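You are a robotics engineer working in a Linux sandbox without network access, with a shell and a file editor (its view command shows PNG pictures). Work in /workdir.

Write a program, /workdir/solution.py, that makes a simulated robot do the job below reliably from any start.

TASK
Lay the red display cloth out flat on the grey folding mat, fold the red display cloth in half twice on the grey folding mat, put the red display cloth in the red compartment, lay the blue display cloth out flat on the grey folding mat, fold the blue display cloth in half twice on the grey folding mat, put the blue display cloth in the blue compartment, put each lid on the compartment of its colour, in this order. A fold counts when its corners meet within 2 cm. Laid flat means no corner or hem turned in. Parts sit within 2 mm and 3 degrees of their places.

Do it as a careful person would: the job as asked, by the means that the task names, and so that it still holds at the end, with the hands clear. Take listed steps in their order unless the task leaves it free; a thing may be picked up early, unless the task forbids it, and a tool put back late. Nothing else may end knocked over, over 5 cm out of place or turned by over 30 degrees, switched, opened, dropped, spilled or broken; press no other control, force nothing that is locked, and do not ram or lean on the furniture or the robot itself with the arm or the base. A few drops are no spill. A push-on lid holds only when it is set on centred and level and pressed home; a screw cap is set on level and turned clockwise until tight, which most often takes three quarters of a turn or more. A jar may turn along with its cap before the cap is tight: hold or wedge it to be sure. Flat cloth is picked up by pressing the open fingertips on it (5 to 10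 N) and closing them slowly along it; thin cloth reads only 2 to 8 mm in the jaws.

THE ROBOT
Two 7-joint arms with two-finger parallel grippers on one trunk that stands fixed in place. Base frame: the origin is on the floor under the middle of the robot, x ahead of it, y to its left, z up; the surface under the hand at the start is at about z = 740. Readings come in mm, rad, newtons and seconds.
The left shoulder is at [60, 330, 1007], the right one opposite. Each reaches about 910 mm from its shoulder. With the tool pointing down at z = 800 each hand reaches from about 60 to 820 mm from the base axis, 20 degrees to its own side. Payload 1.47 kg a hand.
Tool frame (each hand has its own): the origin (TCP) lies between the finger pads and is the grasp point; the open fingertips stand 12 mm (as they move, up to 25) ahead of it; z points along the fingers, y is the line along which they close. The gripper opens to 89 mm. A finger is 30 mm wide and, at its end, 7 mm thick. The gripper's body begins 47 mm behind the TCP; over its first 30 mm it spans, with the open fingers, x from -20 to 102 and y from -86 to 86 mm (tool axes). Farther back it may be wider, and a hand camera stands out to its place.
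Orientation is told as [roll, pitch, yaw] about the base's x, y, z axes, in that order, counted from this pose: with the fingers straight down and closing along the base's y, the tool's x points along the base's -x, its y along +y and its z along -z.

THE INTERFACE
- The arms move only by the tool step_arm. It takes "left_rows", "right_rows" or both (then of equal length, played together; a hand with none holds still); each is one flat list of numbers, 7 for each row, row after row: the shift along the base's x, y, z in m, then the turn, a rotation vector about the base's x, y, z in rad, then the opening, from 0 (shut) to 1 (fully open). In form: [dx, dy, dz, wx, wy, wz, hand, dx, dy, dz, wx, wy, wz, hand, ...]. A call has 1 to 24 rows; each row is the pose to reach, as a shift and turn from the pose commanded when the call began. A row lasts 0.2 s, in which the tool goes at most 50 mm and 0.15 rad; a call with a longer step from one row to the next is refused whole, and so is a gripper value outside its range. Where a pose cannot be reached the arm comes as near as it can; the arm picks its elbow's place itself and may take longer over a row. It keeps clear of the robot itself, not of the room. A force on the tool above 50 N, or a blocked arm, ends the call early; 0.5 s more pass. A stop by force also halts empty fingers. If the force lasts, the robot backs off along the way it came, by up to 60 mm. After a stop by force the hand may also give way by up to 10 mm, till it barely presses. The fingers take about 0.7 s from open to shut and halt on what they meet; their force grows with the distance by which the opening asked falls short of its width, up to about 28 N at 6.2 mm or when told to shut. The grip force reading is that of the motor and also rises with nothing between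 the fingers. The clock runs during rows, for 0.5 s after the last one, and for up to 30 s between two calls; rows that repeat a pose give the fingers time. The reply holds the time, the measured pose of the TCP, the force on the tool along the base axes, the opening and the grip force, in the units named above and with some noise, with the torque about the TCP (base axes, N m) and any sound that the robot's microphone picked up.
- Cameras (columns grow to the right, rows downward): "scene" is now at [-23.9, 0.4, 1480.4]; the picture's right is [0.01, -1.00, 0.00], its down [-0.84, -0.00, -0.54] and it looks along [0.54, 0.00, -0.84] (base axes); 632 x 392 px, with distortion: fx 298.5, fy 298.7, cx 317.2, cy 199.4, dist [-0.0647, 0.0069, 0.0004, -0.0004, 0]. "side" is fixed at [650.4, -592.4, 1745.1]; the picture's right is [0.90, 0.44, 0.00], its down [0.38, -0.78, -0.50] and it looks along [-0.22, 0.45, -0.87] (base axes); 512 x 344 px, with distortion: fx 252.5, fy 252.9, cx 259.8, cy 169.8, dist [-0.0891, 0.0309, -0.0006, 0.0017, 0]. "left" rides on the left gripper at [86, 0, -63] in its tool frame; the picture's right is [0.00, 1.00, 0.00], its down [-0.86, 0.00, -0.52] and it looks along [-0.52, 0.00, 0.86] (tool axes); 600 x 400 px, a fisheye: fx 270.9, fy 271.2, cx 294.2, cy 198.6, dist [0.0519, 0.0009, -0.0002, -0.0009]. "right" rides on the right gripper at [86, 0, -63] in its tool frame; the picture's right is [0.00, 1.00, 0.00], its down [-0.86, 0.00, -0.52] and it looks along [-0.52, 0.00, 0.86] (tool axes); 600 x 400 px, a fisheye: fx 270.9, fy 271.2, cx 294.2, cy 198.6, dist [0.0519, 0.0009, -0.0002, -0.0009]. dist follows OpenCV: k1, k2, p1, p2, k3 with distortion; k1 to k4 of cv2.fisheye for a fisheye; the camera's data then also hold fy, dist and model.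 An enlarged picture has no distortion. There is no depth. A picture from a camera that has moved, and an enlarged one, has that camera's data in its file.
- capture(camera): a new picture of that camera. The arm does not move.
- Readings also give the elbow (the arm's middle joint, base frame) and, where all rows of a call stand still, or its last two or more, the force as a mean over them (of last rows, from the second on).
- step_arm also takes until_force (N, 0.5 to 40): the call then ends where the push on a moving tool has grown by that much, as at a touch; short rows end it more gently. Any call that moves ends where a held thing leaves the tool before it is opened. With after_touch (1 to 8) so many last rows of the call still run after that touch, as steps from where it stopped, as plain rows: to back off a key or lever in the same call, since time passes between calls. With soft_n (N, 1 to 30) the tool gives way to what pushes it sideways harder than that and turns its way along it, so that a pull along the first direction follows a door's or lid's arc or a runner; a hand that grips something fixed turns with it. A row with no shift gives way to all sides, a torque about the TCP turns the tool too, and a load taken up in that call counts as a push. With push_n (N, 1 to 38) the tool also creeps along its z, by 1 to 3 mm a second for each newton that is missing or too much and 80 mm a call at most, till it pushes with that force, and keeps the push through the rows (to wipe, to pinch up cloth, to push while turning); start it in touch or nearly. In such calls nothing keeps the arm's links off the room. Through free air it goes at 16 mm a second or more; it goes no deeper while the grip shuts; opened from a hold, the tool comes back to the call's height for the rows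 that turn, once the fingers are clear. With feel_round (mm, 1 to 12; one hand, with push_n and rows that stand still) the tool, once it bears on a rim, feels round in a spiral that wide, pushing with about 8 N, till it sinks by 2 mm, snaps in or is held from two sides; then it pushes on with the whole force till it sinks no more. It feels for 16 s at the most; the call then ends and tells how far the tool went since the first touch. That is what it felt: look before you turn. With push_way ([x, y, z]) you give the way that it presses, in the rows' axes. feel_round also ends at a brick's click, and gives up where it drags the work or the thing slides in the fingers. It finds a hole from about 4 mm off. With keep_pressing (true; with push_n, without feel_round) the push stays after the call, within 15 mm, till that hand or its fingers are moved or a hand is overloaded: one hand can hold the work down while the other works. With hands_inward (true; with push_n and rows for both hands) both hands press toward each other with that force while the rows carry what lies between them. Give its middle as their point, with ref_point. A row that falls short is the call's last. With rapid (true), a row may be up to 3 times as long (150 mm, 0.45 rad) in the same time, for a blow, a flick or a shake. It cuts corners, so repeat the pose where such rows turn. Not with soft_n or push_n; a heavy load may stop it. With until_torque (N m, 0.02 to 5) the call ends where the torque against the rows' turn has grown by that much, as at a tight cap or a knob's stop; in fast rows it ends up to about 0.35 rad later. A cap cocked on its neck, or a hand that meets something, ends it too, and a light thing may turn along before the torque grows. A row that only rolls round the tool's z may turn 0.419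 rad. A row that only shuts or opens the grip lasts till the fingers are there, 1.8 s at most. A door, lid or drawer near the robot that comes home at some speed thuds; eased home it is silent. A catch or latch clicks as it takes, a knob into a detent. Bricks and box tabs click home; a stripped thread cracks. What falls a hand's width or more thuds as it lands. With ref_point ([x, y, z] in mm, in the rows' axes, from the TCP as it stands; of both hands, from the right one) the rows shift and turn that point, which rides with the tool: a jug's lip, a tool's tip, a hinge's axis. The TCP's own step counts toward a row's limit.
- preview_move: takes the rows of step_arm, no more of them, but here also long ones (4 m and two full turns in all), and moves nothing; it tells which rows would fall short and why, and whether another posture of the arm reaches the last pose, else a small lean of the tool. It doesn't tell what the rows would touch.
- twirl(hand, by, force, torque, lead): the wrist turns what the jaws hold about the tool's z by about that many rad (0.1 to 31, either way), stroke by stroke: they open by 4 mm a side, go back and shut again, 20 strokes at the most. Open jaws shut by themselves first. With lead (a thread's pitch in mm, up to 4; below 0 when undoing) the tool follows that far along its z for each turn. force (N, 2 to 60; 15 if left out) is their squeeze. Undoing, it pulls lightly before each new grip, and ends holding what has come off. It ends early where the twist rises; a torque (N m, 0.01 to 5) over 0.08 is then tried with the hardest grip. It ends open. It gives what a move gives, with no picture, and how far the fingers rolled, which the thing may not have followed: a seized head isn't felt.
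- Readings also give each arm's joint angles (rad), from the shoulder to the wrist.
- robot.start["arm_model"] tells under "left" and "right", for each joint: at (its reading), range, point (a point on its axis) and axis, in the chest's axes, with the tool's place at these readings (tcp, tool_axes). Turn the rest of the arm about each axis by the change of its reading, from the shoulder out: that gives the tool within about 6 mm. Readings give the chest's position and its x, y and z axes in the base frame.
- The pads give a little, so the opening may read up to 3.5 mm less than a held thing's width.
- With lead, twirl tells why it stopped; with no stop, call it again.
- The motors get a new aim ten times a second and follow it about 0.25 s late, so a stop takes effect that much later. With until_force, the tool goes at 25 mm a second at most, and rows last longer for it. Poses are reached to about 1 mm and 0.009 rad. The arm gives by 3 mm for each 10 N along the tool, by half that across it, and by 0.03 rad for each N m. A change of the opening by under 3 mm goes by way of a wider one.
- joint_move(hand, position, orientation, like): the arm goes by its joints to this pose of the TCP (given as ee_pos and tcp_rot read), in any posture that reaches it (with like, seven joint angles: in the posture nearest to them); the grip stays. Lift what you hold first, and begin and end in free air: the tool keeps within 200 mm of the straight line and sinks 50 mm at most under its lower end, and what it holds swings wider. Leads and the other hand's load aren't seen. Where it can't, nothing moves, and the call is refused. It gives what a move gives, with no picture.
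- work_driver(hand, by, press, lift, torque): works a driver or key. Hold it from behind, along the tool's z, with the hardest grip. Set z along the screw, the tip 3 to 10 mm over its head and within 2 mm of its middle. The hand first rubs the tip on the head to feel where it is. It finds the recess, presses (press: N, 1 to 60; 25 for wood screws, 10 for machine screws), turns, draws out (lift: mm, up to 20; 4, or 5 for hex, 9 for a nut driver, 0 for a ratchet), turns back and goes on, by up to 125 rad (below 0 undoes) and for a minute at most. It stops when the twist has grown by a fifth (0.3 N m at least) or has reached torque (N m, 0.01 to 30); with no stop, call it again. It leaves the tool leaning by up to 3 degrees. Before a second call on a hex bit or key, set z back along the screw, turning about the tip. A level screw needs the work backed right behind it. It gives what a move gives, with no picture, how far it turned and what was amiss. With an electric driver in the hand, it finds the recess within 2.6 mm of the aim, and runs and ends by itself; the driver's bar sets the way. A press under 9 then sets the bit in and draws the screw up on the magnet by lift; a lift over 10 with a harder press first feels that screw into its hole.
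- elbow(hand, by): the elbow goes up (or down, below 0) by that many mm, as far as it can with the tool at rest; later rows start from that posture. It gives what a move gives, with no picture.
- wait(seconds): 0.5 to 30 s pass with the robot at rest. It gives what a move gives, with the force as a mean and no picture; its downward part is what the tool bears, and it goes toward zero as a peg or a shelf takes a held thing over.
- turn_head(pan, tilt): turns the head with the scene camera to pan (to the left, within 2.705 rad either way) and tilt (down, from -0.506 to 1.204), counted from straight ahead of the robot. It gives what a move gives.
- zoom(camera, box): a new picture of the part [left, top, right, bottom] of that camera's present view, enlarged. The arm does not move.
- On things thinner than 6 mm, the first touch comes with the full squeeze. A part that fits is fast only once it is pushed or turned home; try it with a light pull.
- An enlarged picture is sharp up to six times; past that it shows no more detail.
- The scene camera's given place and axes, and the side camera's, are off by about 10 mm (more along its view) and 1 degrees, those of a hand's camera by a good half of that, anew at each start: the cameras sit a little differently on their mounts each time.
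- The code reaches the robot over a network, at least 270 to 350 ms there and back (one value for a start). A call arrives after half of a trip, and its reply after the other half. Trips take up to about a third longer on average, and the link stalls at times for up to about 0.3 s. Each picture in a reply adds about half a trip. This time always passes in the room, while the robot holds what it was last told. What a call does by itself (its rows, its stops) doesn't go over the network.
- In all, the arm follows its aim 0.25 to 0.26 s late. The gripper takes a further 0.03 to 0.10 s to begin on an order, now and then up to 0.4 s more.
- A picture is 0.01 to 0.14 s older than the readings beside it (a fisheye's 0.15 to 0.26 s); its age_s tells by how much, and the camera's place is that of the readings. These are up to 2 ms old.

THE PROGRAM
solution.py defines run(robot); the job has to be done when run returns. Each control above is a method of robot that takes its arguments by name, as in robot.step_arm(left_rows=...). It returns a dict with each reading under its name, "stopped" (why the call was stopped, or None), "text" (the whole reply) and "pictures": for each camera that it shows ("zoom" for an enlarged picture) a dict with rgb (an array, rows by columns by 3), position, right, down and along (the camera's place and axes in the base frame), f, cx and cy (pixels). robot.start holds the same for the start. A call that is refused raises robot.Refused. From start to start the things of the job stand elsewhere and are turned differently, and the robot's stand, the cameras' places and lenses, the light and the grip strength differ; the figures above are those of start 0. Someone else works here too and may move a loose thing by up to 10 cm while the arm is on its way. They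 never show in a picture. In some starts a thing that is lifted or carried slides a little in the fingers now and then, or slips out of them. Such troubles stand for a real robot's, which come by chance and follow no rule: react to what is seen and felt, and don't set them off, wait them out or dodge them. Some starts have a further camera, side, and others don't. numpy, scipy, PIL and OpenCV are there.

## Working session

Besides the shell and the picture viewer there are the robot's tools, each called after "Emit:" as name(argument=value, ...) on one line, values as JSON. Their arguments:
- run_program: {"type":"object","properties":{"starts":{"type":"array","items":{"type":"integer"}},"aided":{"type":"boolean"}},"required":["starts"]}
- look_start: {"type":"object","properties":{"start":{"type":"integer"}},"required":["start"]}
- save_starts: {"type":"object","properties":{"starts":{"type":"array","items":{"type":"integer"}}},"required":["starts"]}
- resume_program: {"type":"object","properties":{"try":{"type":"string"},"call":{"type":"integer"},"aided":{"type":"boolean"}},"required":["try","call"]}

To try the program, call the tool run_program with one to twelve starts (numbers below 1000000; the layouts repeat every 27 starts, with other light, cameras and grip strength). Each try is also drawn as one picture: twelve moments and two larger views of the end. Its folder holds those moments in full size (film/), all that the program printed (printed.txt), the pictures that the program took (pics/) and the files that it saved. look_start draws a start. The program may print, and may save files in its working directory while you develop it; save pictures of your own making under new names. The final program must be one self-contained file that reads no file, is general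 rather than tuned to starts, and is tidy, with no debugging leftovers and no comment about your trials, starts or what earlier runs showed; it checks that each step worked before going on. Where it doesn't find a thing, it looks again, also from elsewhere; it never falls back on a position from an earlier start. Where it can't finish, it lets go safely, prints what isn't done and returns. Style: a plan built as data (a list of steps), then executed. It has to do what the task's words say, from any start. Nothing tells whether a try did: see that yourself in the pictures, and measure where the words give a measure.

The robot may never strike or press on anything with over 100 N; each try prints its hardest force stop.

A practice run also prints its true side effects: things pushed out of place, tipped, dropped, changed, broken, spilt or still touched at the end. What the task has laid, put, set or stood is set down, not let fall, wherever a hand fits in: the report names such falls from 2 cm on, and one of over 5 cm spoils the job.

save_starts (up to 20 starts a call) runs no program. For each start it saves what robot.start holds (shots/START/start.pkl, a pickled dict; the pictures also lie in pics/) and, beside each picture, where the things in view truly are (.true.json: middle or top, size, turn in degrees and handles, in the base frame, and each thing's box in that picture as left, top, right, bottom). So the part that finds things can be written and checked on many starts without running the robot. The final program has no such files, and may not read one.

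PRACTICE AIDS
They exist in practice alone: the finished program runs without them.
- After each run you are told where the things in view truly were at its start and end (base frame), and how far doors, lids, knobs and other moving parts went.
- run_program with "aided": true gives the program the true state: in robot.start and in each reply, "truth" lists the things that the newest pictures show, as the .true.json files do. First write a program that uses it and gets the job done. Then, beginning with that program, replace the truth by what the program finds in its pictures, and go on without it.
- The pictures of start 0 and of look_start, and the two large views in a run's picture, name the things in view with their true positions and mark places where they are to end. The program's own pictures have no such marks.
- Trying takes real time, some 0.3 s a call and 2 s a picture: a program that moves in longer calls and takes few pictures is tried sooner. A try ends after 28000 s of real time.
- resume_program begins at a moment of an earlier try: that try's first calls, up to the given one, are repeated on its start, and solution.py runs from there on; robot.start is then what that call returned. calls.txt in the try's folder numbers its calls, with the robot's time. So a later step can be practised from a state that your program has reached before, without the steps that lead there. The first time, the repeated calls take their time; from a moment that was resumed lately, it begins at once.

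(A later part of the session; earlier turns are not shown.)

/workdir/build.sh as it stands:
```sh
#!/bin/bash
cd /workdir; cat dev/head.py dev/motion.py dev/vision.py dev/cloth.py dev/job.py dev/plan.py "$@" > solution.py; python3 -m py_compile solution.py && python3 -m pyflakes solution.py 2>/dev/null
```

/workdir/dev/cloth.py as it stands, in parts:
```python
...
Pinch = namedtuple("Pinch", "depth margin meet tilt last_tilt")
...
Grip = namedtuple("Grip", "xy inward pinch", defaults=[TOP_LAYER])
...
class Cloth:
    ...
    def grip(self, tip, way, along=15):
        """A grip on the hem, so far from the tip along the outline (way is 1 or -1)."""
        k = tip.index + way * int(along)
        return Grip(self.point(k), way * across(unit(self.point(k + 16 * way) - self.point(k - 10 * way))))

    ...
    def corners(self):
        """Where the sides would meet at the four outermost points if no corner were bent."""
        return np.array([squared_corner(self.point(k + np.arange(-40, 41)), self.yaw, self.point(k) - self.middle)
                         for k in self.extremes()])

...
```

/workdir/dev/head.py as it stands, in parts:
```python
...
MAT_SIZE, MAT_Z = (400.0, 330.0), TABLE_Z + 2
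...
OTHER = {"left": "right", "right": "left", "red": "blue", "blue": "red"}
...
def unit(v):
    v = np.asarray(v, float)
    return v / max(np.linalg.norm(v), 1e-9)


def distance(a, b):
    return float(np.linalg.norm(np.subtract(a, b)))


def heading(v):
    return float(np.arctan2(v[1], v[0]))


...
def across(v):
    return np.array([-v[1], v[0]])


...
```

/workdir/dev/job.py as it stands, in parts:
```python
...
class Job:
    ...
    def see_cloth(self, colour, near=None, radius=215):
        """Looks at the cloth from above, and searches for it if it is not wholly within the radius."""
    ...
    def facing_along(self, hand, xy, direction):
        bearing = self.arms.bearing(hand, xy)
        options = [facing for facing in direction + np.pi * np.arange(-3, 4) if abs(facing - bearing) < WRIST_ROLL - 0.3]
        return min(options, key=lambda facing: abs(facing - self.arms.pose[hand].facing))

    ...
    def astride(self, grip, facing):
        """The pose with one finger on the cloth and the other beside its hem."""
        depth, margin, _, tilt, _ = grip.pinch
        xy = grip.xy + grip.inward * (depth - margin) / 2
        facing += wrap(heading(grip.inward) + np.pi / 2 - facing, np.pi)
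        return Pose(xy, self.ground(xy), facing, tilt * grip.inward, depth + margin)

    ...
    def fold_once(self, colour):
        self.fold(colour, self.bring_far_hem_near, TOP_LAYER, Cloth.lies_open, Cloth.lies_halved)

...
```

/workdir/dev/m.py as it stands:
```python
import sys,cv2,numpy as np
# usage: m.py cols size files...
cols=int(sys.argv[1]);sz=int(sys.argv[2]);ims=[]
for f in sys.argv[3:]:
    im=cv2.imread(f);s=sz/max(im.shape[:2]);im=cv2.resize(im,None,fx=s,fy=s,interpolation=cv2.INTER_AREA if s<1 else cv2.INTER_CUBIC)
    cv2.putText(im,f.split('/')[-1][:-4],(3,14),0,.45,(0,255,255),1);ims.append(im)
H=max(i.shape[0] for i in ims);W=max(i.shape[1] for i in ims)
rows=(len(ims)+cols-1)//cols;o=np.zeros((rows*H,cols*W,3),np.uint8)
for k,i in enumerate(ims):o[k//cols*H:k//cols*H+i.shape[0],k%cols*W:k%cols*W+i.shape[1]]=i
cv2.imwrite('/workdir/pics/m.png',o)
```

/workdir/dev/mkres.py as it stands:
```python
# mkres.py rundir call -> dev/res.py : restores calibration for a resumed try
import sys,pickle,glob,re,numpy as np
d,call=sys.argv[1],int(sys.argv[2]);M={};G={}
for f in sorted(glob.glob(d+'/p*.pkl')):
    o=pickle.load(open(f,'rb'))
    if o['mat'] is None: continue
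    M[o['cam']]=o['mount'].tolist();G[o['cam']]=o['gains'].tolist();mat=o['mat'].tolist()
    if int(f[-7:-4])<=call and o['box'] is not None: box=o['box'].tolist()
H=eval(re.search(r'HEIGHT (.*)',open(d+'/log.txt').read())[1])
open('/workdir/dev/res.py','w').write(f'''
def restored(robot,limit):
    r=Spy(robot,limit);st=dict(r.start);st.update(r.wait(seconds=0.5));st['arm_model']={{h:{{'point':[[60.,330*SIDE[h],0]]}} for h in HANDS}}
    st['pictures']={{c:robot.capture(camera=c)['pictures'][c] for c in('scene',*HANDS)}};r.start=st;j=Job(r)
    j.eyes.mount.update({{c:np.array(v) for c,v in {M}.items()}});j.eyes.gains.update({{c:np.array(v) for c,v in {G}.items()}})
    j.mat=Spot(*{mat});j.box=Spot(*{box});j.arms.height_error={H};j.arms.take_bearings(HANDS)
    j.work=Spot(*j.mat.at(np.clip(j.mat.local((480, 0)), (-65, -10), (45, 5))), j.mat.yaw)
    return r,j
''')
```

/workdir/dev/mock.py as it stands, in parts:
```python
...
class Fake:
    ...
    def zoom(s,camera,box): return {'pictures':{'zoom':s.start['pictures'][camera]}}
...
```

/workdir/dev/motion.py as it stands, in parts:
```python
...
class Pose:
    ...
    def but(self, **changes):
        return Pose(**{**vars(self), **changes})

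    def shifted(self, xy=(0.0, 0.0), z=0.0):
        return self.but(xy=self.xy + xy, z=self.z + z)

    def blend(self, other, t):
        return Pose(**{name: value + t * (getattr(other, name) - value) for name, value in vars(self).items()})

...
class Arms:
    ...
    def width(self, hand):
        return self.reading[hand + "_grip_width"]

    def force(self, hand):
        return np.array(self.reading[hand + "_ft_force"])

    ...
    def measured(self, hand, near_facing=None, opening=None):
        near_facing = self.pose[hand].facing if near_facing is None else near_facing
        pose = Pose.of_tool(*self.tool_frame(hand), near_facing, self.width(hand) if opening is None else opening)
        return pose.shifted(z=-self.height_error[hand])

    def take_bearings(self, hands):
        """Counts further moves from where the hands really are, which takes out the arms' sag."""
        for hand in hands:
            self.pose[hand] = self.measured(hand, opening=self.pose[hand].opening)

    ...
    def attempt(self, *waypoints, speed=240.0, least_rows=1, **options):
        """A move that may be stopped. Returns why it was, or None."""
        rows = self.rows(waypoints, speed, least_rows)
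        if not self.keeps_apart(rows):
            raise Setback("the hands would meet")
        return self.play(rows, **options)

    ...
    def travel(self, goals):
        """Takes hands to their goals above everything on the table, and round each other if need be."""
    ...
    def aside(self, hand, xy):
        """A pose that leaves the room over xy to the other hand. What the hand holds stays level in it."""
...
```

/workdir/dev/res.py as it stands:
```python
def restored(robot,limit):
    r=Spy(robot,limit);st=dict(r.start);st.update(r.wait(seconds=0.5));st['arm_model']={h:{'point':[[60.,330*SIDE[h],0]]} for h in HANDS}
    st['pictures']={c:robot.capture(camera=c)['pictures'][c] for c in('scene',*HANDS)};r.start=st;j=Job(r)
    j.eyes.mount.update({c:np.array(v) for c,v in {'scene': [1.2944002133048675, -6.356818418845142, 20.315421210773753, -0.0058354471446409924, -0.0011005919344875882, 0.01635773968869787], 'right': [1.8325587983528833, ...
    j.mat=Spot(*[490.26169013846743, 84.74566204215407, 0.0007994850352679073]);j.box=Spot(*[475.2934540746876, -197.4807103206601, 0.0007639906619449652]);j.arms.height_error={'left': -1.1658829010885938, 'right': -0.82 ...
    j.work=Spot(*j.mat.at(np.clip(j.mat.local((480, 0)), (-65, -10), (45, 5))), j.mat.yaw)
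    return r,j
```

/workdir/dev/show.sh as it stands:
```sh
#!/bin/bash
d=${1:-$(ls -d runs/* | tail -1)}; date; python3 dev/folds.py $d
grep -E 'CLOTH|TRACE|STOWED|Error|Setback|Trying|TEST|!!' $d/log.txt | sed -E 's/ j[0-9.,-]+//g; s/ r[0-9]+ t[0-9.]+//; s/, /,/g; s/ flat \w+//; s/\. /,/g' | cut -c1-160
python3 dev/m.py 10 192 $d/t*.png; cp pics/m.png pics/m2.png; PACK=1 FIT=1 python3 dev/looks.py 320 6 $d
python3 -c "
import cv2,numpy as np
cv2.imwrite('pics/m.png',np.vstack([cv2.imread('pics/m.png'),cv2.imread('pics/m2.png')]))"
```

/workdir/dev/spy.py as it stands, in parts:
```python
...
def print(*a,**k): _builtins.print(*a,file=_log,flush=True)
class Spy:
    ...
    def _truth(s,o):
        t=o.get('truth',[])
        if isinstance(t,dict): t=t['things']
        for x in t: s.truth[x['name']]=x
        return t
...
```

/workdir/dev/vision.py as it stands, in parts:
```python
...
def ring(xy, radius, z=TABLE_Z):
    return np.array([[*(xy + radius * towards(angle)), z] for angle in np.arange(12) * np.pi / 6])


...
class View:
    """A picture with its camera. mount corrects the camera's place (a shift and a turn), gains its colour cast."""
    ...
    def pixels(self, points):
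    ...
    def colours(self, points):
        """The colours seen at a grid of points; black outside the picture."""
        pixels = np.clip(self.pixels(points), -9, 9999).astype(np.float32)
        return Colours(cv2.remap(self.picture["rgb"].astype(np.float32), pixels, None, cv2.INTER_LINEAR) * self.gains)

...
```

View /workdir/pics/m.png

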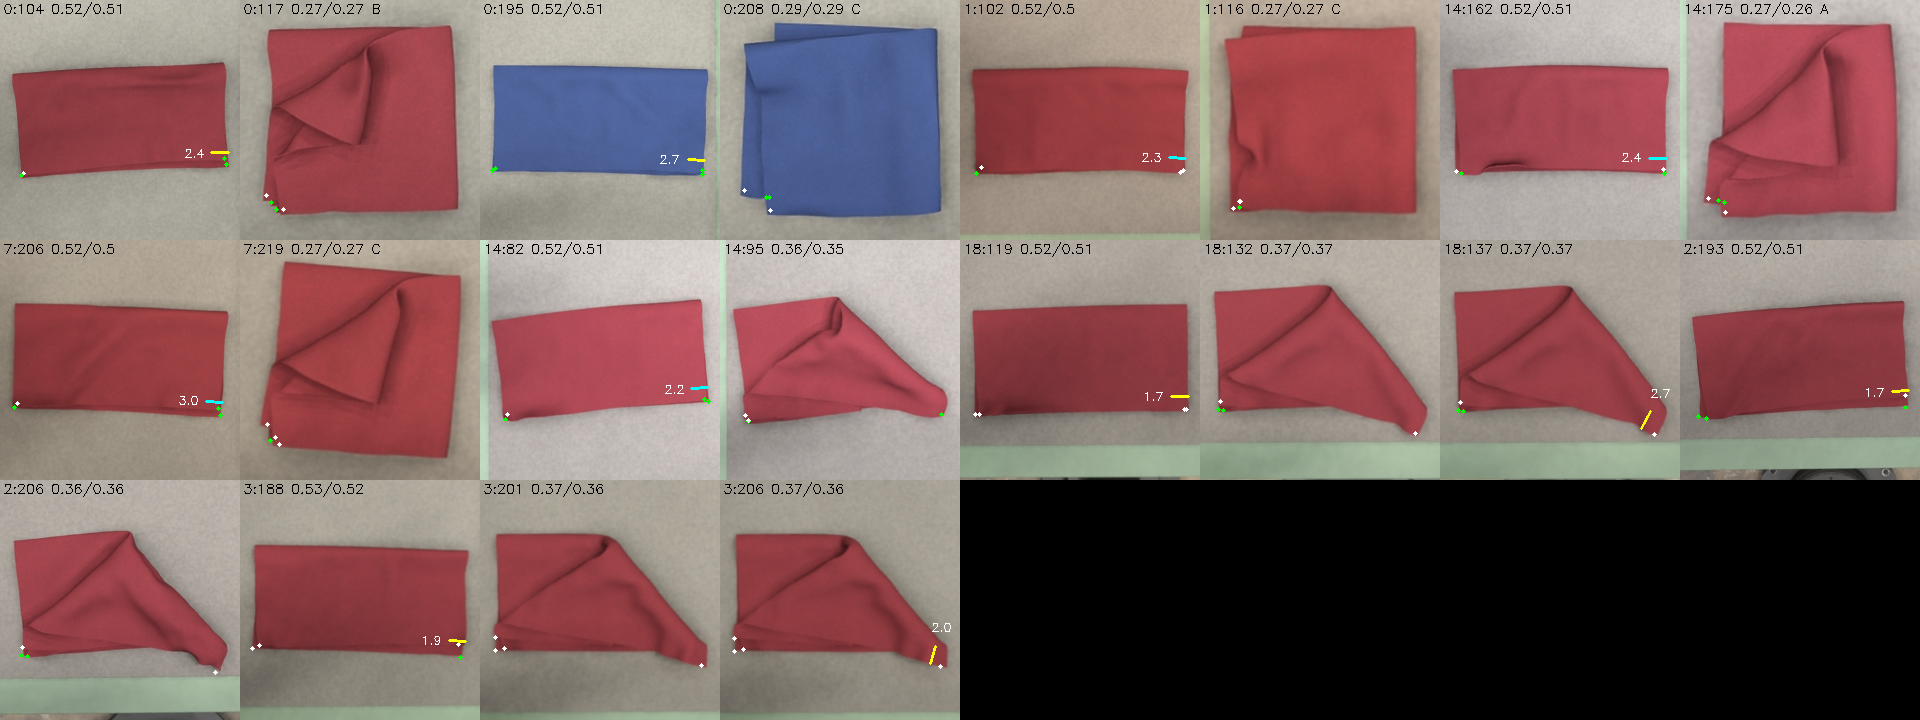

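```bash
cd /workdir; cat > dev/exp7.py <<'E'
def trial(j,r,grip,press,steps,colour='red',hand='left'):
    a=j.arms;p=j.astride(grip,j.facing_along(hand,grip.xy,heading(grip.inward)+np.pi/2));P=grip.pinch
    a.travel({OTHER[hand]:a.aside(OTHER[hand],p.xy),hand:p.shifted(z=14)});a.take_bearings([hand])
    pr=p.shifted(z=-press);met=pr.shifted(grip.inward*pr.opening*(P.meet-.5)).but(opening=3.3,lean=grip.inward*P.last_tilt)
    def tr():
        o=r._r.zoom(camera=hand,box=[144,80,444,380]);r._truth(o);m=a.measured(hand)
        c=sorted((k for k in range(4)),key=lambda k:distance(r.truth[colour+' display cloth']['own_corners'][k][:2],grip.xy))[:2]
        C=np.array(r.truth[colour+' display cloth']['own_corners'])[sorted(c)];s=(m.xy-grip.xy)@grip.inward
        if steps: print('   TEST pads %.0f..%.0f z%.1f F%.0f,%.0f g%.0f |'%(s-m.opening/2,s+m.opening/2,m.z-MAT_Z,a.force(hand)[:2]@grip.inward,a.force(hand)[2],a.reading[hand+'_grasp_force']),*('%.0f,%d'%((q[:2]-grip.xy)@grip.inward,q[2]-MAT_Z) for q in C))
        return o['pictures']['zoom']
    if steps:
        a.attempt(({hand:pr},4));tr()
        for t in(.3,.5,.7,.85): a.attempt(({hand:pr.blend(met,t)},2));tr()
        a.attempt(({hand:met},2))
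    else: a.attempt(({hand:pr},4),({hand:met},9))
    shut=met.but(opening=0).shifted(z=1)
    if a.attempt(({hand:shut},2)): a.attempt(({hand:shut},2))
    w=a.width(hand);up=shut.shifted(grip.inward*35).but(z=MAT_Z+32);a.attempt({hand:shut.shifted(grip.inward*6).but(z=MAT_Z+20)},{hand:up},speed=80)
    pic=tr();r.k=vars(r).get('k',0)+1;v=View(pic,j.eyes.mount[hand],j.eyes.gains[hand]);pts=ring(shut.xy+4*grip.inward,5,MAT_Z+1)
    left=v.colours(pts[None]).shows[colour].mean();im=pic['rgb'][:,:,::-1].copy()
    for q in v.pixels(pts): cv2.circle(im,tuple(q.astype(int).tolist()),2,(0,255,0),-1)
    cv2.imwrite('t%03d.png'%r.k,im)
    print('   TEST%d'%r.k,tuple(P),'press',press,'w',w,a.width(hand),'LEFT %.1f'%left)
    a.attempt({hand:up.but(xy=grip.xy+grip.inward*(P.depth-(1-P.meet)*p.opening*.6),z=MAT_Z+8)},speed=80)
    o=a.pose[hand].but(opening=20);a.attempt(({hand:o.shifted(z=3)},3),({hand:o.shifted(z=40)},2))
def spot(c,side,t,P):
    C=c.corners();p,q=C[side],C[(side+1)%4];xy=p+t*(q-p);n=across(unit(q-p))
    near=c.outline[np.abs((c.outline-xy)@across(n))<15];return Grip(xy+n*((near-xy)@n).min(),n,P)
def run(robot):
    r,j=restored(robot,900);see=lambda:j.see_cloth('red',j.cloth.middle)
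    try:
        j.see_cloth('red',j.work.xy);j.fold_once('red')
        for side,t,P,press,steps in[(2,.86,Pinch(24,8,.6,.1,.11),3,1),(0,.14,Pinch(24,8,.6,.02,.02),6,1),(2,.45,Pinch(24,8,.6,.02,.02),6,0),(0,.55,Pinch(24,8,.6,.0,.0),3,0),
            (3,.5,Pinch(24,8,1,.02,.02),6,0),(3,.3,Pinch(24,8,1,.04,.04),3,0),(3,.7,Pinch(24,8,0,.02,.02),6,0),(3,.06,Pinch(24,8,1,.02,.02),6,1),(3,.94,Pinch(24,8,0,.04,.04),3,1)]:
            trial(j,r,spot(j.cloth,side,t,P),press,steps);see()
    except BaseException: print(_tb.format_exc())
E
./build.sh dev/spy.py dev/res.py dev/exp7.py
```

```text
(no output)
```

Emit:
resume_program(try="010_start4", call=141, aided=true)

```text
start 4: the program ran to its end; ended at 646 s after 141 calls; force stops 0; side effects: none; picture: runs/019_start4/film.png
truly, at the start (base frame, mm): red display cloth middle [428.0, 343.0, 761.0], its own corners [[455.0, 323.0, 741.0], [434.0, 263.0, 758.0], [375.0, 241.0, 744.0], [394.0, 419.0, 742.0]], 24% lying open; grey folding mat top [490.0, 86.0, 742.0], turned -90.0 degrees; red compartment top [387.0, -197.0, 746.0], turned -90.0 degrees; blue display cloth middle [621.0, 428.0, 761.0], its own corners [[603.0, 453.0, 742.0], [625.0, 504.0, 753.0], [720.0, 486.0, 741.0], [545.0, 415.0, 741.0]], 22% lying open; blue compartment top [563.0, -197.0, 746.0], turned -90.0 degrees; red box lid middle [598.0, -419.0, 756.0], turned 156.0 degrees; blue box lid middle [378.0, -419.0, 756.0], turned -90.0 degrees; cloth box middle [475.0, -197.0, 762.0], turned -90.0 degrees
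truly, at the end (base frame, mm): red display cloth middle [423.0, 67.0, 746.0], its own corners [[383.0, 199.0, 748.0], [388.0, 199.0, 748.0], [360.0, -45.0, 769.0], [356.0, -38.0, 764.0]], 49% lying open; grey folding mat top [490.0, 86.0, 742.0], turned -90.0 degrees; red compartment top [387.0, -197.0, 746.0], turned -90.0 degrees; blue display cloth middle [621.0, 428.0, 761.0], its own corners [[603.0, 453.0, 742.0], [625.0, 504.0, 753.0], [720.0, 486.0, 741.0], [545.0, 415.0, 741.0]], 22% lying open; blue compartment top [563.0, -197.0, 746.0], turned -90.0 degrees; red box lid middle [598.0, -419.0, 756.0], turned 156.0 degrees; blue box lid middle [378.0, -419.0, 756.0], turned -90.0 degrees; cloth box middle [475.0, -197.0, 762.0], turned -90.0 degrees
```

```bash
cd /workdir; dev/show.sh | grep -v CLOTH
```

```text
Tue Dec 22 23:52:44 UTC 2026
4 3:F0.98 17:H9,2 30:H10,4 43:H11,2 51:H8,1 59:H7,11 67:H12,12 75:H17,11 83:H9,9 96:H5,9 109:H5,9
   TEST pads -9..24 z-0.4 F-2,9 g1 | -1,1 5,3
   TEST pads -5..19 z0.0 F-3,11 g2 | -3,1 -0,4
   TEST pads -2..17 z0.2 F-4,10 g2 | -1,1 -0,4
   TEST pads 5..15 z0.3 F-1,7 g1 | 6,2 5,7
#23   | L n2 [391.1,192.8,768.6] F[0,-1,2] w10.1 g0 !! stopped in row 1 (left hand): the held thing left the tool; the commanded pose is now the measured one
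   TEST pads 7..17 z0.6 F1,2 g0 | 7,1 9,13
   TEST pads 44..46 z31.3 F-0,0 g23 | 45,31 44,43
   TEST1 (24,8,0.6,0.1,0.11) press 3 w 2.8 2.2 LEFT 0.0
   TEST pads -9..24 z1.1 F2,11 g2 | 7,7 5,7
   TEST pads -3..21 z1.7 F4,12 g2 | 4,7 2,7
   TEST pads -0..18 z1.9 F2,12 g2 | 4,9 2,9
   TEST pads 2..14 z2.4 F0,10 g5 | 5,12 3,11
   TEST pads 4..11 z2.7 F-1,10 g22 | 5,14 5,11
   TEST pads 46..49 z33.6 F1,0 g5 | 47,44 46,42
   TEST2 (24,8,0.6,0.02,0.02) press 6 w 6.5 2.7 LEFT 0.0
   TEST3 (24,8,0.6,0.02,0.02) press 6 w 2.1 2.1 LEFT 1.0
   TEST4 (24,8,0.6,0.0,0.0) press 3 w 2.1 2.1 LEFT 1.0
   TEST5 (24,8,1,0.02,0.02) press 6 w 4.8 2.7 LEFT 0.0
   TEST6 (24,8,1,0.04,0.04) press 3 w 4.4 2.9 LEFT 0.0
   TEST7 (24,8,0,0.02,0.02) press 6 w 3.1 3.1 LEFT 0.2
   TEST pads -5..29 z-0.4 F-0,14 g2 | 2,4 8,2
   TEST pads 4..29 z-0.1 F-2,17 g2 | 6,5 8,4
   TEST pads 13..29 z0.4 F-1,16 g3 | 15,3 13,6
   TEST pads 16..28 z0.7 F-2,17 g2 | 19,2 18,11
   TEST pads 22..26 z1.3 F-3,18 g0 | 23,1 22,13
   TEST pads 59..61 z31.9 F-0,-1 g6 | 59,42 59,43
   TEST8 (24,8,1,0.02,0.02) press 6 w 3.9 2.6 LEFT 0.0
   TEST pads -6..26 z-0.3 F-0,6 g0 | 9,13 2,9
   TEST pads -5..19 z0.7 F3,8 g2 | 3,13 -3,9
   TEST pads -3..14 z1.3 F3,8 g2 | 1,14 -0,12
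   TEST pads -4..7 z1.4 F2,8 g2 | 5,12 2,11
   TEST pads -6..1 z1.3 F1,8 g0 | -3,13 -4,12
   TEST pads 26..29 z31.2 F0,-0 g13 | 27,42 27,42
   TEST9 (24,8,0,0.04,0.04) press 3 w 3.1 3.1 LEFT 0.0
```

View /workdir/pics/m.png

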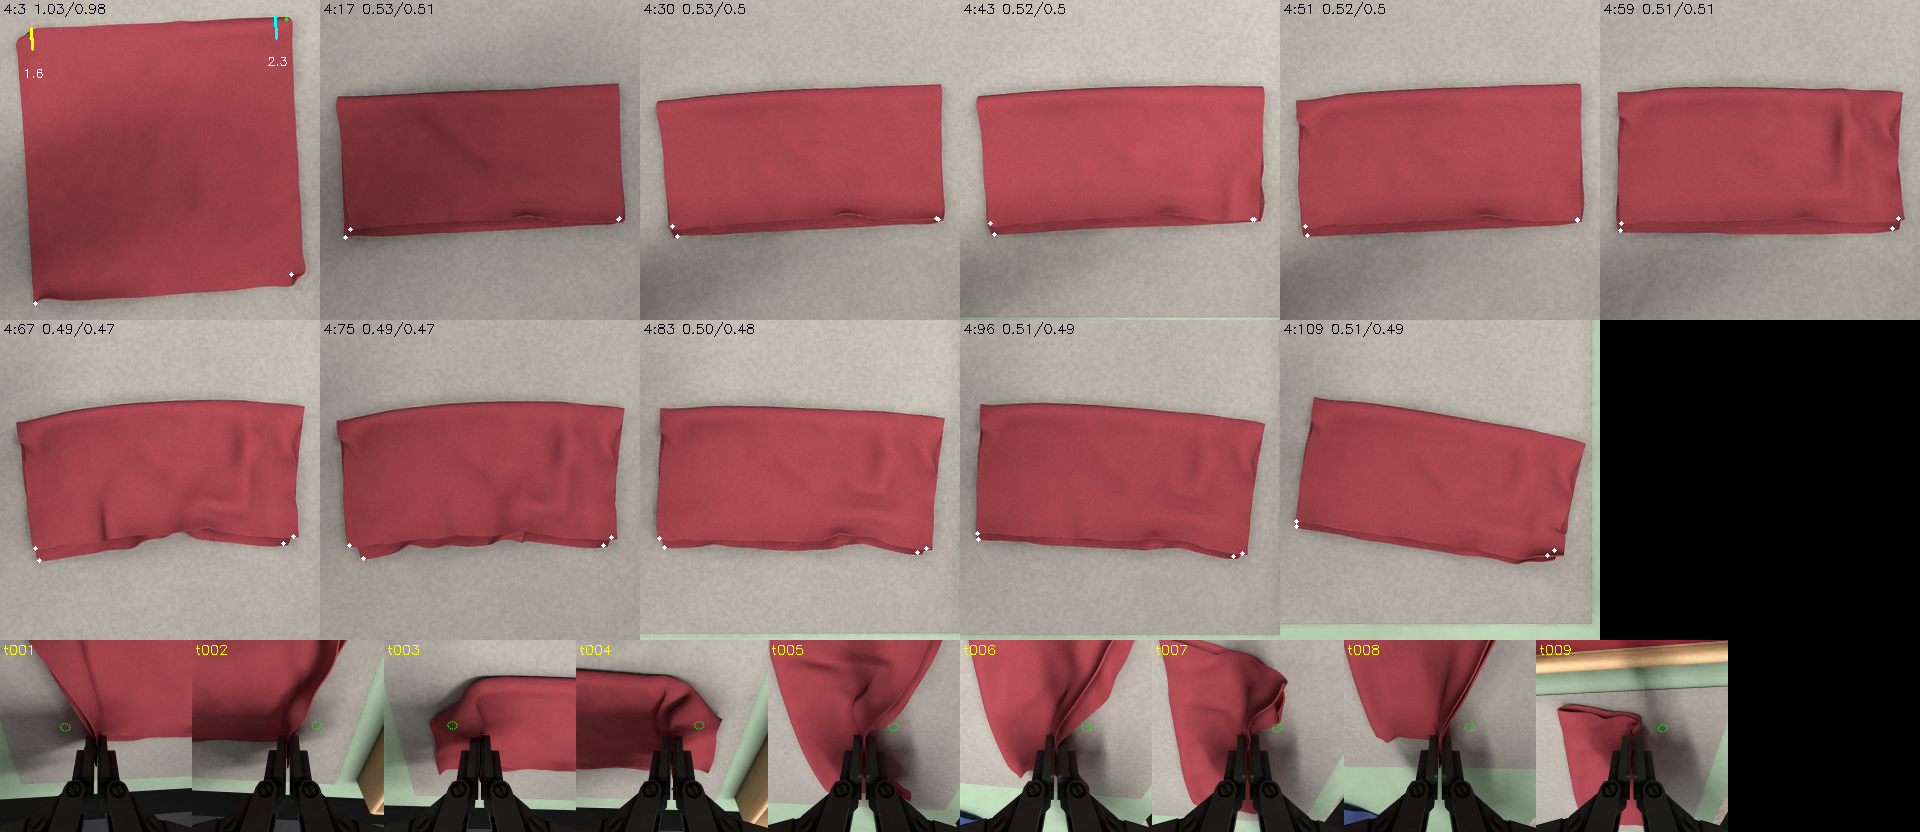

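```bash
cd /workdir; R=runs/018_start; for s in 18 7 8 3 2; do echo == $s; grep CLOTH ${R}$s/log.txt | grep -E 'TRUE 0.9[3-9]' | sed -E 's/ +CLOTH red spread //; s/\[\[.*//; s/\. +/ /g; s/\.\]/]/g; s/sides //' | head -11 | paste - - ; done; PACK=1 FIT=1 python3 dev/looks.py 240 8 ${R}7:61-128 ${R}2:92-144 ${R}8:30-139
```

```text
== 18
1.02 [256 257 255 251] cut [4 1 3 3] TRUE 0.97 753.0 	1.03 [256 257 258 254] cut [3 1 4 3] TRUE 0.99 750.0 
1.02 [256 259 248 255] cut [6 6 1 3] TRUE 0.98 755.0 	1.03 [257 257 254 257] cut [5 5 4 4] TRUE 0.98 760.0 
1.05 [259 258 256 258] cut [4 5 3 2] TRUE 0.98 754.0 	1.05 [259 259 258 260] cut [1 4 2 1] TRUE 0.99 754.0 
1.01 [251 253 257 253] cut [ 6 3 10 3] TRUE 0.96 757.0 	1.01 [254 254 255 251] cut [8 3 4 4] TRUE 0.97 753.0 
1.01 [252 257 251 251] cut [7 9 2 8] TRUE 0.96 759.0 	1.03 [258 257 256 257] cut [1 4 2 7] TRUE 0.98 752.0 
1.02 [251 260 254 255] cut [8 3 7 1] TRUE 0.96 757.0 	
== 7
1.02 [254 256 254 252] cut [3 2 3 4] TRUE 0.97 755.0 	1.02 [248 254 255 254] cut [5 3 3 0] TRUE 0.97 756.0 
1.03 [254 255 255 257] cut [3 3 2 2] TRUE 0.99 755.0 	1.02 [252 260 246 254] cut [4 4 1 3] TRUE 0.98 756.0 
1.01 [249 252 253 257] cut [2 5 3 7] TRUE 0.96 756.0 	1.03 [254 256 257 256] cut [3 3 2 7] TRUE 0.97 754.0 
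1.03 [258 259 247 257] cut [4 6 1 3] TRUE 0.98 756.0 	0.99 [253 257 237 255] cut [11 4 3 4] TRUE 0.95 760.0 
1.00 [246 254 259 253] cut [3 8 2 3] TRUE 0.95 764.0 	1.00 [246 254 258 255] cut [2 8 2 3] TRUE 0.95 763.0 
1.03 [246 259 258 257] cut [3 3 1 9] TRUE 0.97 755.0 	
== 8
1.02 [258 256 255 253] cut [ 3 2 14 6] TRUE 0.97 755.0 	1.03 [258 256 257 256] cut [ 3 1 13 2] TRUE 0.98 752.0 
1.00 [245 257 247 258] cut [ 0 4 20 0] TRUE 0.94 762.0 	1.03 [249 257 255 257] cut [ 1 4 10 1] TRUE 0.98 763.0 
1.04 [255 257 256 259] cut [ 1 3 12 1] TRUE 0.98 765.0 	
== 3
1.00 [245 257 251 250] cut [ 2 1 15 1] TRUE 0.95 758.0 	1.02 [253 257 256 255] cut [ 3 1 13 1] TRUE 0.98 751.0 
1.01 [248 258 252 251] cut [3 2 8 3] TRUE 0.97 757.0 	1.01 [243 257 256 252] cut [3 2 5 5] TRUE 0.96 754.0 
1.01 [249 258 252 253] cut [3 2 5 4] TRUE 0.97 755.0 	1.01 [250 256 254 255] cut [4 2 4 4] TRUE 0.97 754.0 
1.01 [252 257 248 254] cut [4 2 6 1] TRUE 0.96 756.0 	1.00 [255 247 251 255] cut [2 9 6 2] TRUE 0.95 755.0 
1.03 [255 251 256 259] cut [2 3 4 1] TRUE 0.96 755.0 	1.04 [258 255 256 260] cut [2 5 7 1] TRUE 0.99 752.0 
== 2
0.99 [257 252 255 252] cut [2 1 1 1] TRUE 0.95 754.0 	1.00 [255 250 256 254] cut [2 1 1 1] TRUE 0.95 753.0 
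1.00 [257 249 255 256] cut [2 3 1 1] TRUE 0.96 761.0 	0.99 [257 247 254 257] cut [2 4 1 1] TRUE 0.95 760.0 
0.98 [257 244 247 258] cut [1 3 2 2] TRUE 0.94 763.0 	0.98 [258 244 247 258] cut [2 3 2 2] TRUE 0.94 763.0 
0.97 [258 240 254 258] cut [2 5 0 1] TRUE 0.93 757.0 	1.00 [256 255 247 256] cut [3 2 1 2] TRUE 0.96 755.0 
1.01 [255 255 247 256] cut [5 2 1 3] TRUE 0.97 752.0 	1.01 [255 256 256 245] cut [5 2 1 2] TRUE 0.97 755.0 
0.98 [255 257 251 250] cut [2 3 1 2] TRUE 0.94 755.0 	
```

View /workdir/pics/m.png

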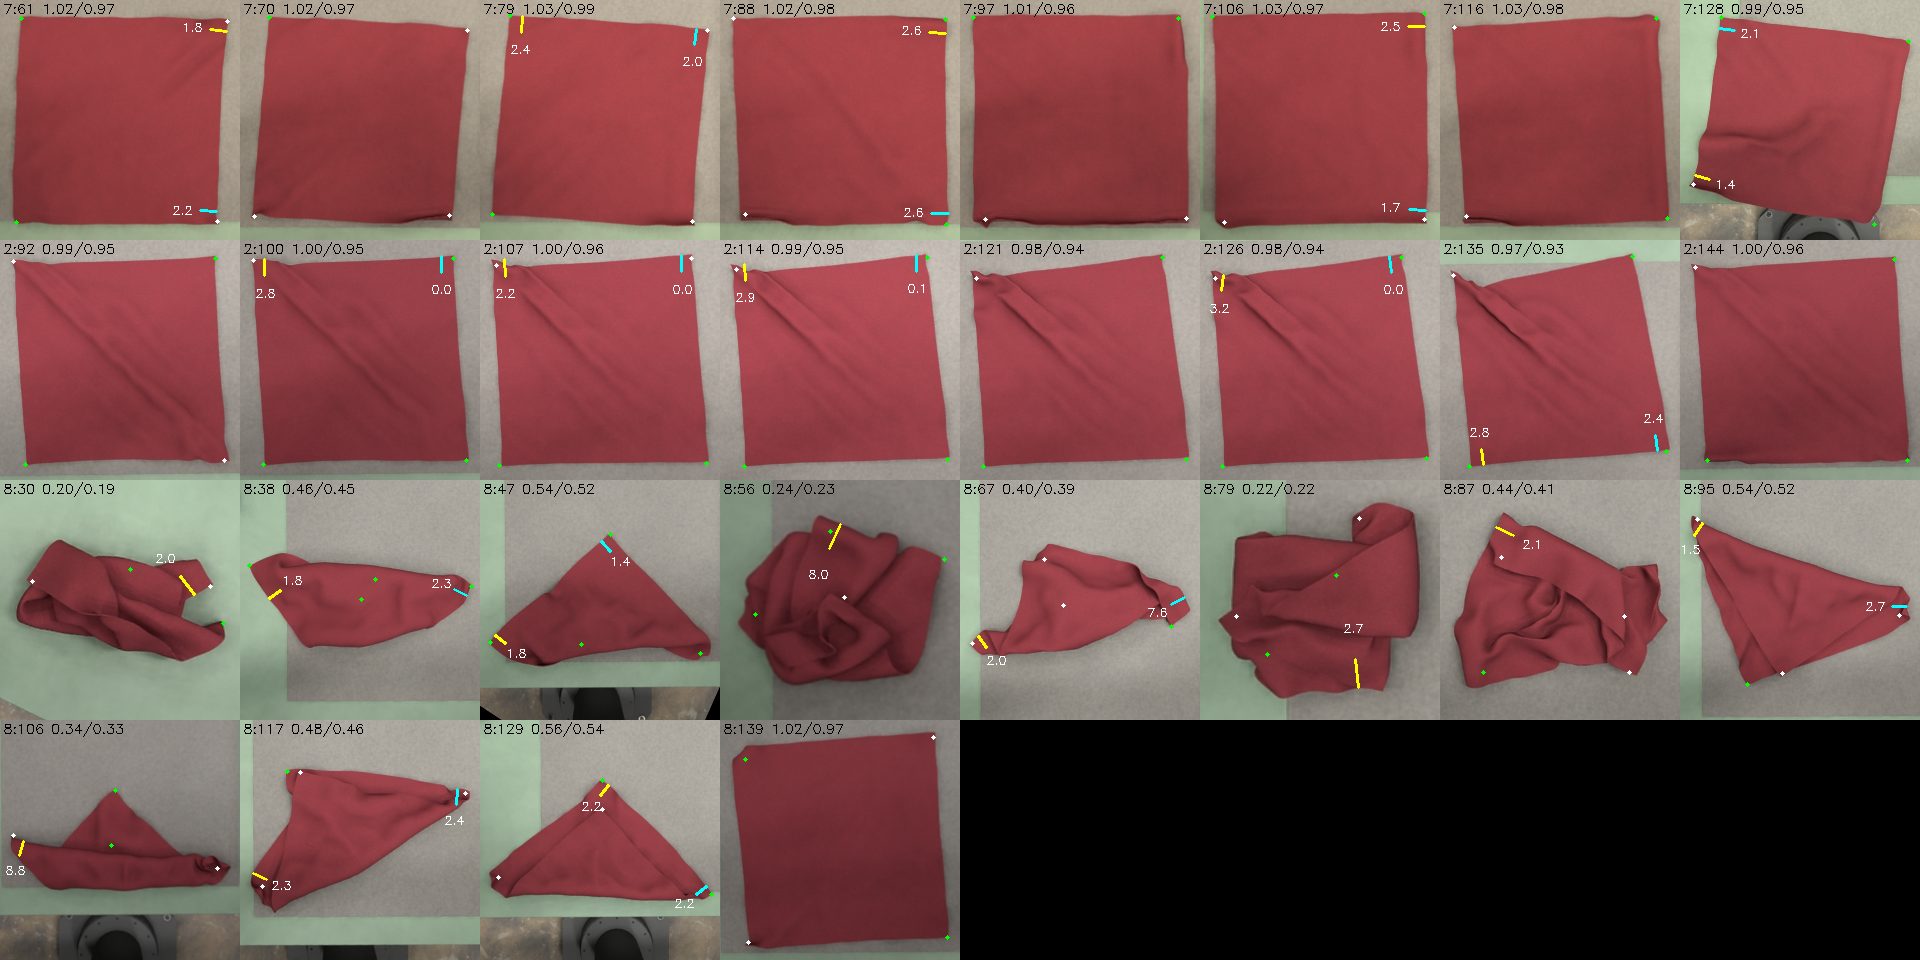

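```bash
cd /workdir; R=runs/018_start; grep -E '^#(10[0-9]|11[0-8]) ' -A0 ${R}2/log.txt | grep pinch | sed -E 's/ r[0-9]+ t[0-9.]+//; s/, /,/g' | cut -c1-190; grep -A1 -E '^#(100|107|114) ' ${R}2/log.txt | grep -o 'TRUE.*'; grep HEIGHT ${R}*/log.txt | cut -c9-100
python3 - <<'E'
import re,glob,numpy as np
rows=[]
for f in glob.glob('runs/018*/log.txt')+glob.glob('runs/010*/log.txt'):
    L=open(f).read().split('\n')
    for i,l in enumerate(L):
        if re.match(r'#\d+ pinch<',l) and ' n15 ' in l:
            for h,p,F,w,g in re.findall(r'([LR]) n15 (\[.*?\]) F(\[.*?\]) w([\d.-]+) g(-?\d+)',l):
                p=eval(p);F=eval(F)
                if p[2]<778: rows.append((f[5:-8],l.split()[0],l.split()[1],h,p,F,float(w),int(g)))
print(len(rows))
for r in rows:
    if r[6]<.6: print(*r)
print(np.percentile([r[5][2] for r in rows],[2,10,25,50,75,90]))
E
```

```text
#101 pinch<fold_over  | L n12 [703.3,200.2,781.2] F[0,0,0] w31.9 g0 j0.2,-0.1,1.1,1.9 | R n12 [706.6,-18.3,782.6] F[-1,0,0] w32.5 g0 j-0.2,0.3,1.2,1.9
#102 pinch<fold_over  | L n15 [717.2,202.9,768.0] F[-2,-1,5] w2.8 g10 j0.2,-0.1,1.1,1.8 | R n15 [718.5,-19.4,768.8] F[1,1,4] w0.0 g18 j-0.2,0.3,1.1,1.9
#103 pinch<fold_over  | L n2 [710.8,203.4,786.9] F[0,1,0] w2.8 g8 j0.2,-0.1,1.1,1.8 | R n2 [712.4,-20.2,786.6] F[1,0,0] w0.0 g18 j-0.2,0.3,1.1,1.9
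#108 pinch<fold_over  | L n12 [729.5,200.7,782.8] F[0,-1,0] w37.5 g0 j0.2,-0.2,1.2,1.9 | R n12 [729.7,-21.0,782.6] F[0,0,0] w37.6 g0 j-0.3,0.3,1.0,1.9
#109 pinch<fold_over  | L n15 [750.9,204.7,768.0] F[-2,0,5] w2.2 g22 j0.2,-0.1,1.2,1.8 | R n15 [752.1,-18.1,769.3] F[-1,0,4] w0.0 g18 j-0.2,0.3,1.0,1.9
#110 pinch<fold_over  | L n2 [744.3,205.7,786.1] F[0,0,0] w2.2 g22 j0.2,-0.1,1.2,1.8 | R n2 [745.4,-18.4,789.0] F[0,0,0] w0.0 g18 j-0.2,0.3,1.0,1.9
#115 pinch<fold_over  | L n12 [763.2,209.6,780.9] F[0,0,1] w44.2 g0 j0.1,-0.1,1.2,1.8 | R n12 [768.5,-12.8,788.7] F[0,0,0] w44.4 g0 j-0.3,0.3,0.9,1.8
#116 pinch<fold_over  | L n15 [781.8,206.2,768.7] F[-1,0,3] w2.9 g5 j0.1,-0.1,1.1,1.8 | R n15 [787.3,-15.0,768.7] F[1,0,1] w0.1 g19 j-0.2,0.3,0.8,1.8
#117 pinch<fold_over  | L n2 [775.1,205.7,786.1] F[0,1,0] w2.9 g4 j0.2,-0.2,1.1,1.9 | R n2 [782.1,-15.5,789.6] F[0,0,1] w0.1 g18 j-0.2,0.3,0.8,1.8
TRUE 0.95 753.0 [[458, -50, 743], [453, 203, 743], [708, 215, 747], [710, -34, 746]]
TRUE 0.96 761.0 [[486, -48, 744], [483, 208, 743], [731, 212, 761], [740, -30, 747]]
TRUE 0.95 760.0 [[525, -51, 744], [516, 206, 743], [764, 216, 760], [779, -25, 746]]
_start0/log.txt:   HEIGHT {'left': -0.9299479800158679, 'right': -1.0299479800168}
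_start1/log.txt:   HEIGHT {'left': -1.0299479800168, 'right': -1.1448829325883025}
_start14/log.txt:   HEIGHT {'left': -0.9439479706832117, 'right': -1.0439479706831207}
_start18/log.txt:   HEIGHT {'left': -1.1597918402774212, 'right': -1.1000000000000227}
_start2/log.txt:   HEIGHT {'left': -1.003739459375879, 'right': -1.1738958628048977}
_start3/log.txt:   HEIGHT {'left': -1.1738958628048977, 'right': -1.0439479706843713}
_start7/log.txt:   HEIGHT {'left': -1.073895862804875, 'right': -1.1439479706832572}
_start8/log.txt:   HEIGHT {'left': -1.0299479800168, 'right': -1.073895862804875}
269
018_start7 #184 pinch<fold_over L [671.6, 97.4, 768.1] [1, 0, 2] 0.0 17
018_start18 #80 pinch<lay_flat R [575.2, 210.3, 769.4] [0, -1, 5] 0.1 17
018_start3 #34 pinch<lay_flat L [545.1, 237.0, 766.2] [-3, 0, 8] 0.0 23
018_start3 #78 pinch<lay_flat R [678.8, -107.2, 767.9] [-1, 0, 4] 0.0 23
018_start3 #133 pinch<lay_flat R [661.8, 144.9, 769.8] [-1, 0, 3] 0.0 18
018_start3 #152 pinch<lay_flat R [691.7, 119.5, 770.6] [1, 1, 4] 0.1 23
018_start3 #169 pinch<fold_over R [722.5, -87.2, 768.0] [0, 1, 3] 0.0 23
018_start2 #102 pinch<fold_over R [718.5, -19.4, 768.8] [1, 1, 4] 0.0 18
018_start2 #109 pinch<fold_over R [752.1, -18.1, 769.3] [-1, 0, 4] 0.0 18
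018_start2 #116 pinch<fold_over R [787.3, -15.0, 768.7] [1, 0, 1] 0.1 19
018_start2 #128 pinch<lay_flat R [815.5, -9.4, 767.6] [0, 1, 2] 0.0 18
018_start2 #154 pinch<lay_flat R [644.8, 233.0, 771.4] [0, -1, 3] 0.0 16
018_start0 #191 pinch<fold_over L [382.1, -57.7, 768.5] [1, -1, 6] 0.0 23
018_start1 #177 pinch<fold_over R [625.8, -161.3, 768.0] [0, 0, 4] 0.0 23
018_start8 #151 pinch<lay_flat L [600.7, -126.0, 768.3] [0, 0, 2] 0.0 22
010_start3 #53 pinch<lay_flat R [458.3, -124.8, 768.0] [0, 0, 3] 0.0 18
010_start3 #128 pinch<lay_flat L [688.3, 165.4, 767.9] [0, 0, 3] 0.3 28
[1. 2. 3. 5. 6. 8.]
```

```bash
cd /workdir; python3 dev/mkres.py runs/018_start14 82; python3 - <<'E'
s=open('dev/exp7.py').read();i=s.index('def run(robot)')
open('dev/lib7.py','w').write(s[:i])
open('dev/exp7.py','w').write('''def run(robot):
    r,j=restored(robot,900);see=lambda:j.see_cloth('red',j.cloth.middle)
    try:
        j.see_cloth('red',j.work.xy)
        for side,t,P,press,steps in[(0,.14,Pinch(24,8,.6,.1,.11),3,1)]:
            trial(j,r,spot(j.cloth,side,t,P),press,steps,hand='right');see()
    except BaseException: print(_tb.format_exc())
''')
E
./build.sh dev/spy.py dev/res.py dev/lib7.py dev/exp7.py; sed -n '81,84p' runs/018_start14/calls.txt
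```

```text
81 227.5 s step_arm
82 227.8 s zoom
83 231.9 s step_arm
84 245.4 s step_arm
```

Emit:
resume_program(try="018_start14", call=82, aided=true)

```text
start 14: the program ran to its end; ended at 260 s after 25 calls; force stops 0; side effects: none; picture: runs/020_start14/film.png
truly, at the start (base frame, mm): red display cloth middle [364.0, 158.0, 758.0], its own corners [[410.0, 174.0, 743.0], [441.0, 124.0, 753.0], [321.0, 41.0, 744.0], [348.0, 232.0, 761.0]], 27% lying open; grey folding mat top [440.0, -114.0, 742.0], turned -90.0 degrees; red compartment top [337.0, -397.0, 746.0], turned -90.0 degrees; blue display cloth middle [606.0, 197.0, 759.0], its own corners [[587.0, 214.0, 742.0], [613.0, 260.0, 742.0], [709.0, 243.0, 743.0], [636.0, 126.0, 741.0]], 22% lying open; blue compartment top [513.0, -397.0, 746.0], turned -90.0 degrees; red box lid middle [589.0, -642.0, 756.0], turned -169.0 degrees; blue box lid middle [351.0, -633.0, 756.0], turned -167.0 degrees; cloth box middle [425.0, -397.0, 762.0], turned -90.0 degrees
truly, at the end (base frame, mm): red display cloth middle [437.0, -96.0, 745.0], its own corners [[362.0, 23.0, 743.0], [389.0, -225.0, 745.0], [393.0, -226.0, 746.0], [368.0, 19.0, 757.0]], 50% lying open; grey folding mat top [440.0, -114.0, 742.0], turned -90.0 degrees; red compartment top [337.0, -397.0, 746.0], turned -90.0 degrees; blue display cloth middle [606.0, 197.0, 759.0], its own corners [[587.0, 214.0, 742.0], [613.0, 260.0, 742.0], [709.0, 243.0, 743.0], [636.0, 126.0, 741.0]], 22% lying open; blue compartment top [513.0, -397.0, 746.0], turned -90.0 degrees; red box lid middle [589.0, -642.0, 756.0], turned -169.0 degrees; blue box lid middle [351.0, -633.0, 756.0], turned -167.0 degrees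; cloth box middle [425.0, -397.0, 762.0], turned -90.0 degrees
```

```bash
cd /workdir; dev/show.sh
```

```text
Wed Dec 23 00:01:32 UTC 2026
14 3:H16,6 16:H16,4
   CLOTH red spread 0.52 sides [128,263,128,258.] cut [2,2,3,4.] TRUE 0.51 757.0 [[364,30,743],[386,-224,743],[389,-219,745],[370,27,757]]
   TEST pads -10..23 z-1.0 F-1,8 g1 | -1,2 3,3
   TEST pads -6..17 z0.0 F-4,9 g2 | -5,2 -2,4
   TEST pads -3..16 z-0.0 F-5,11 g2 | -2,2 -1,6
   TEST pads 2..15 z-0.0 F-2,10 g4 | 2,3 2,8
   TEST pads 4..14 z0.5 F-3,9 g8 | 5,3 4,11
   TEST pads 45..46 z31.0 F-1,0 g26 | -1,3 44,43
   TEST1 (24,8,0.6,0.1,0.11) press 3 w 1.4 1.4 LEFT 1.0
   CLOTH red spread 0.52 sides [128,261,128,254.] cut [5,3,3,3.] TRUE 0.5 757.0 [[362,23,743],[389,-225,745],[393,-226,746],[368,19,757]]
```

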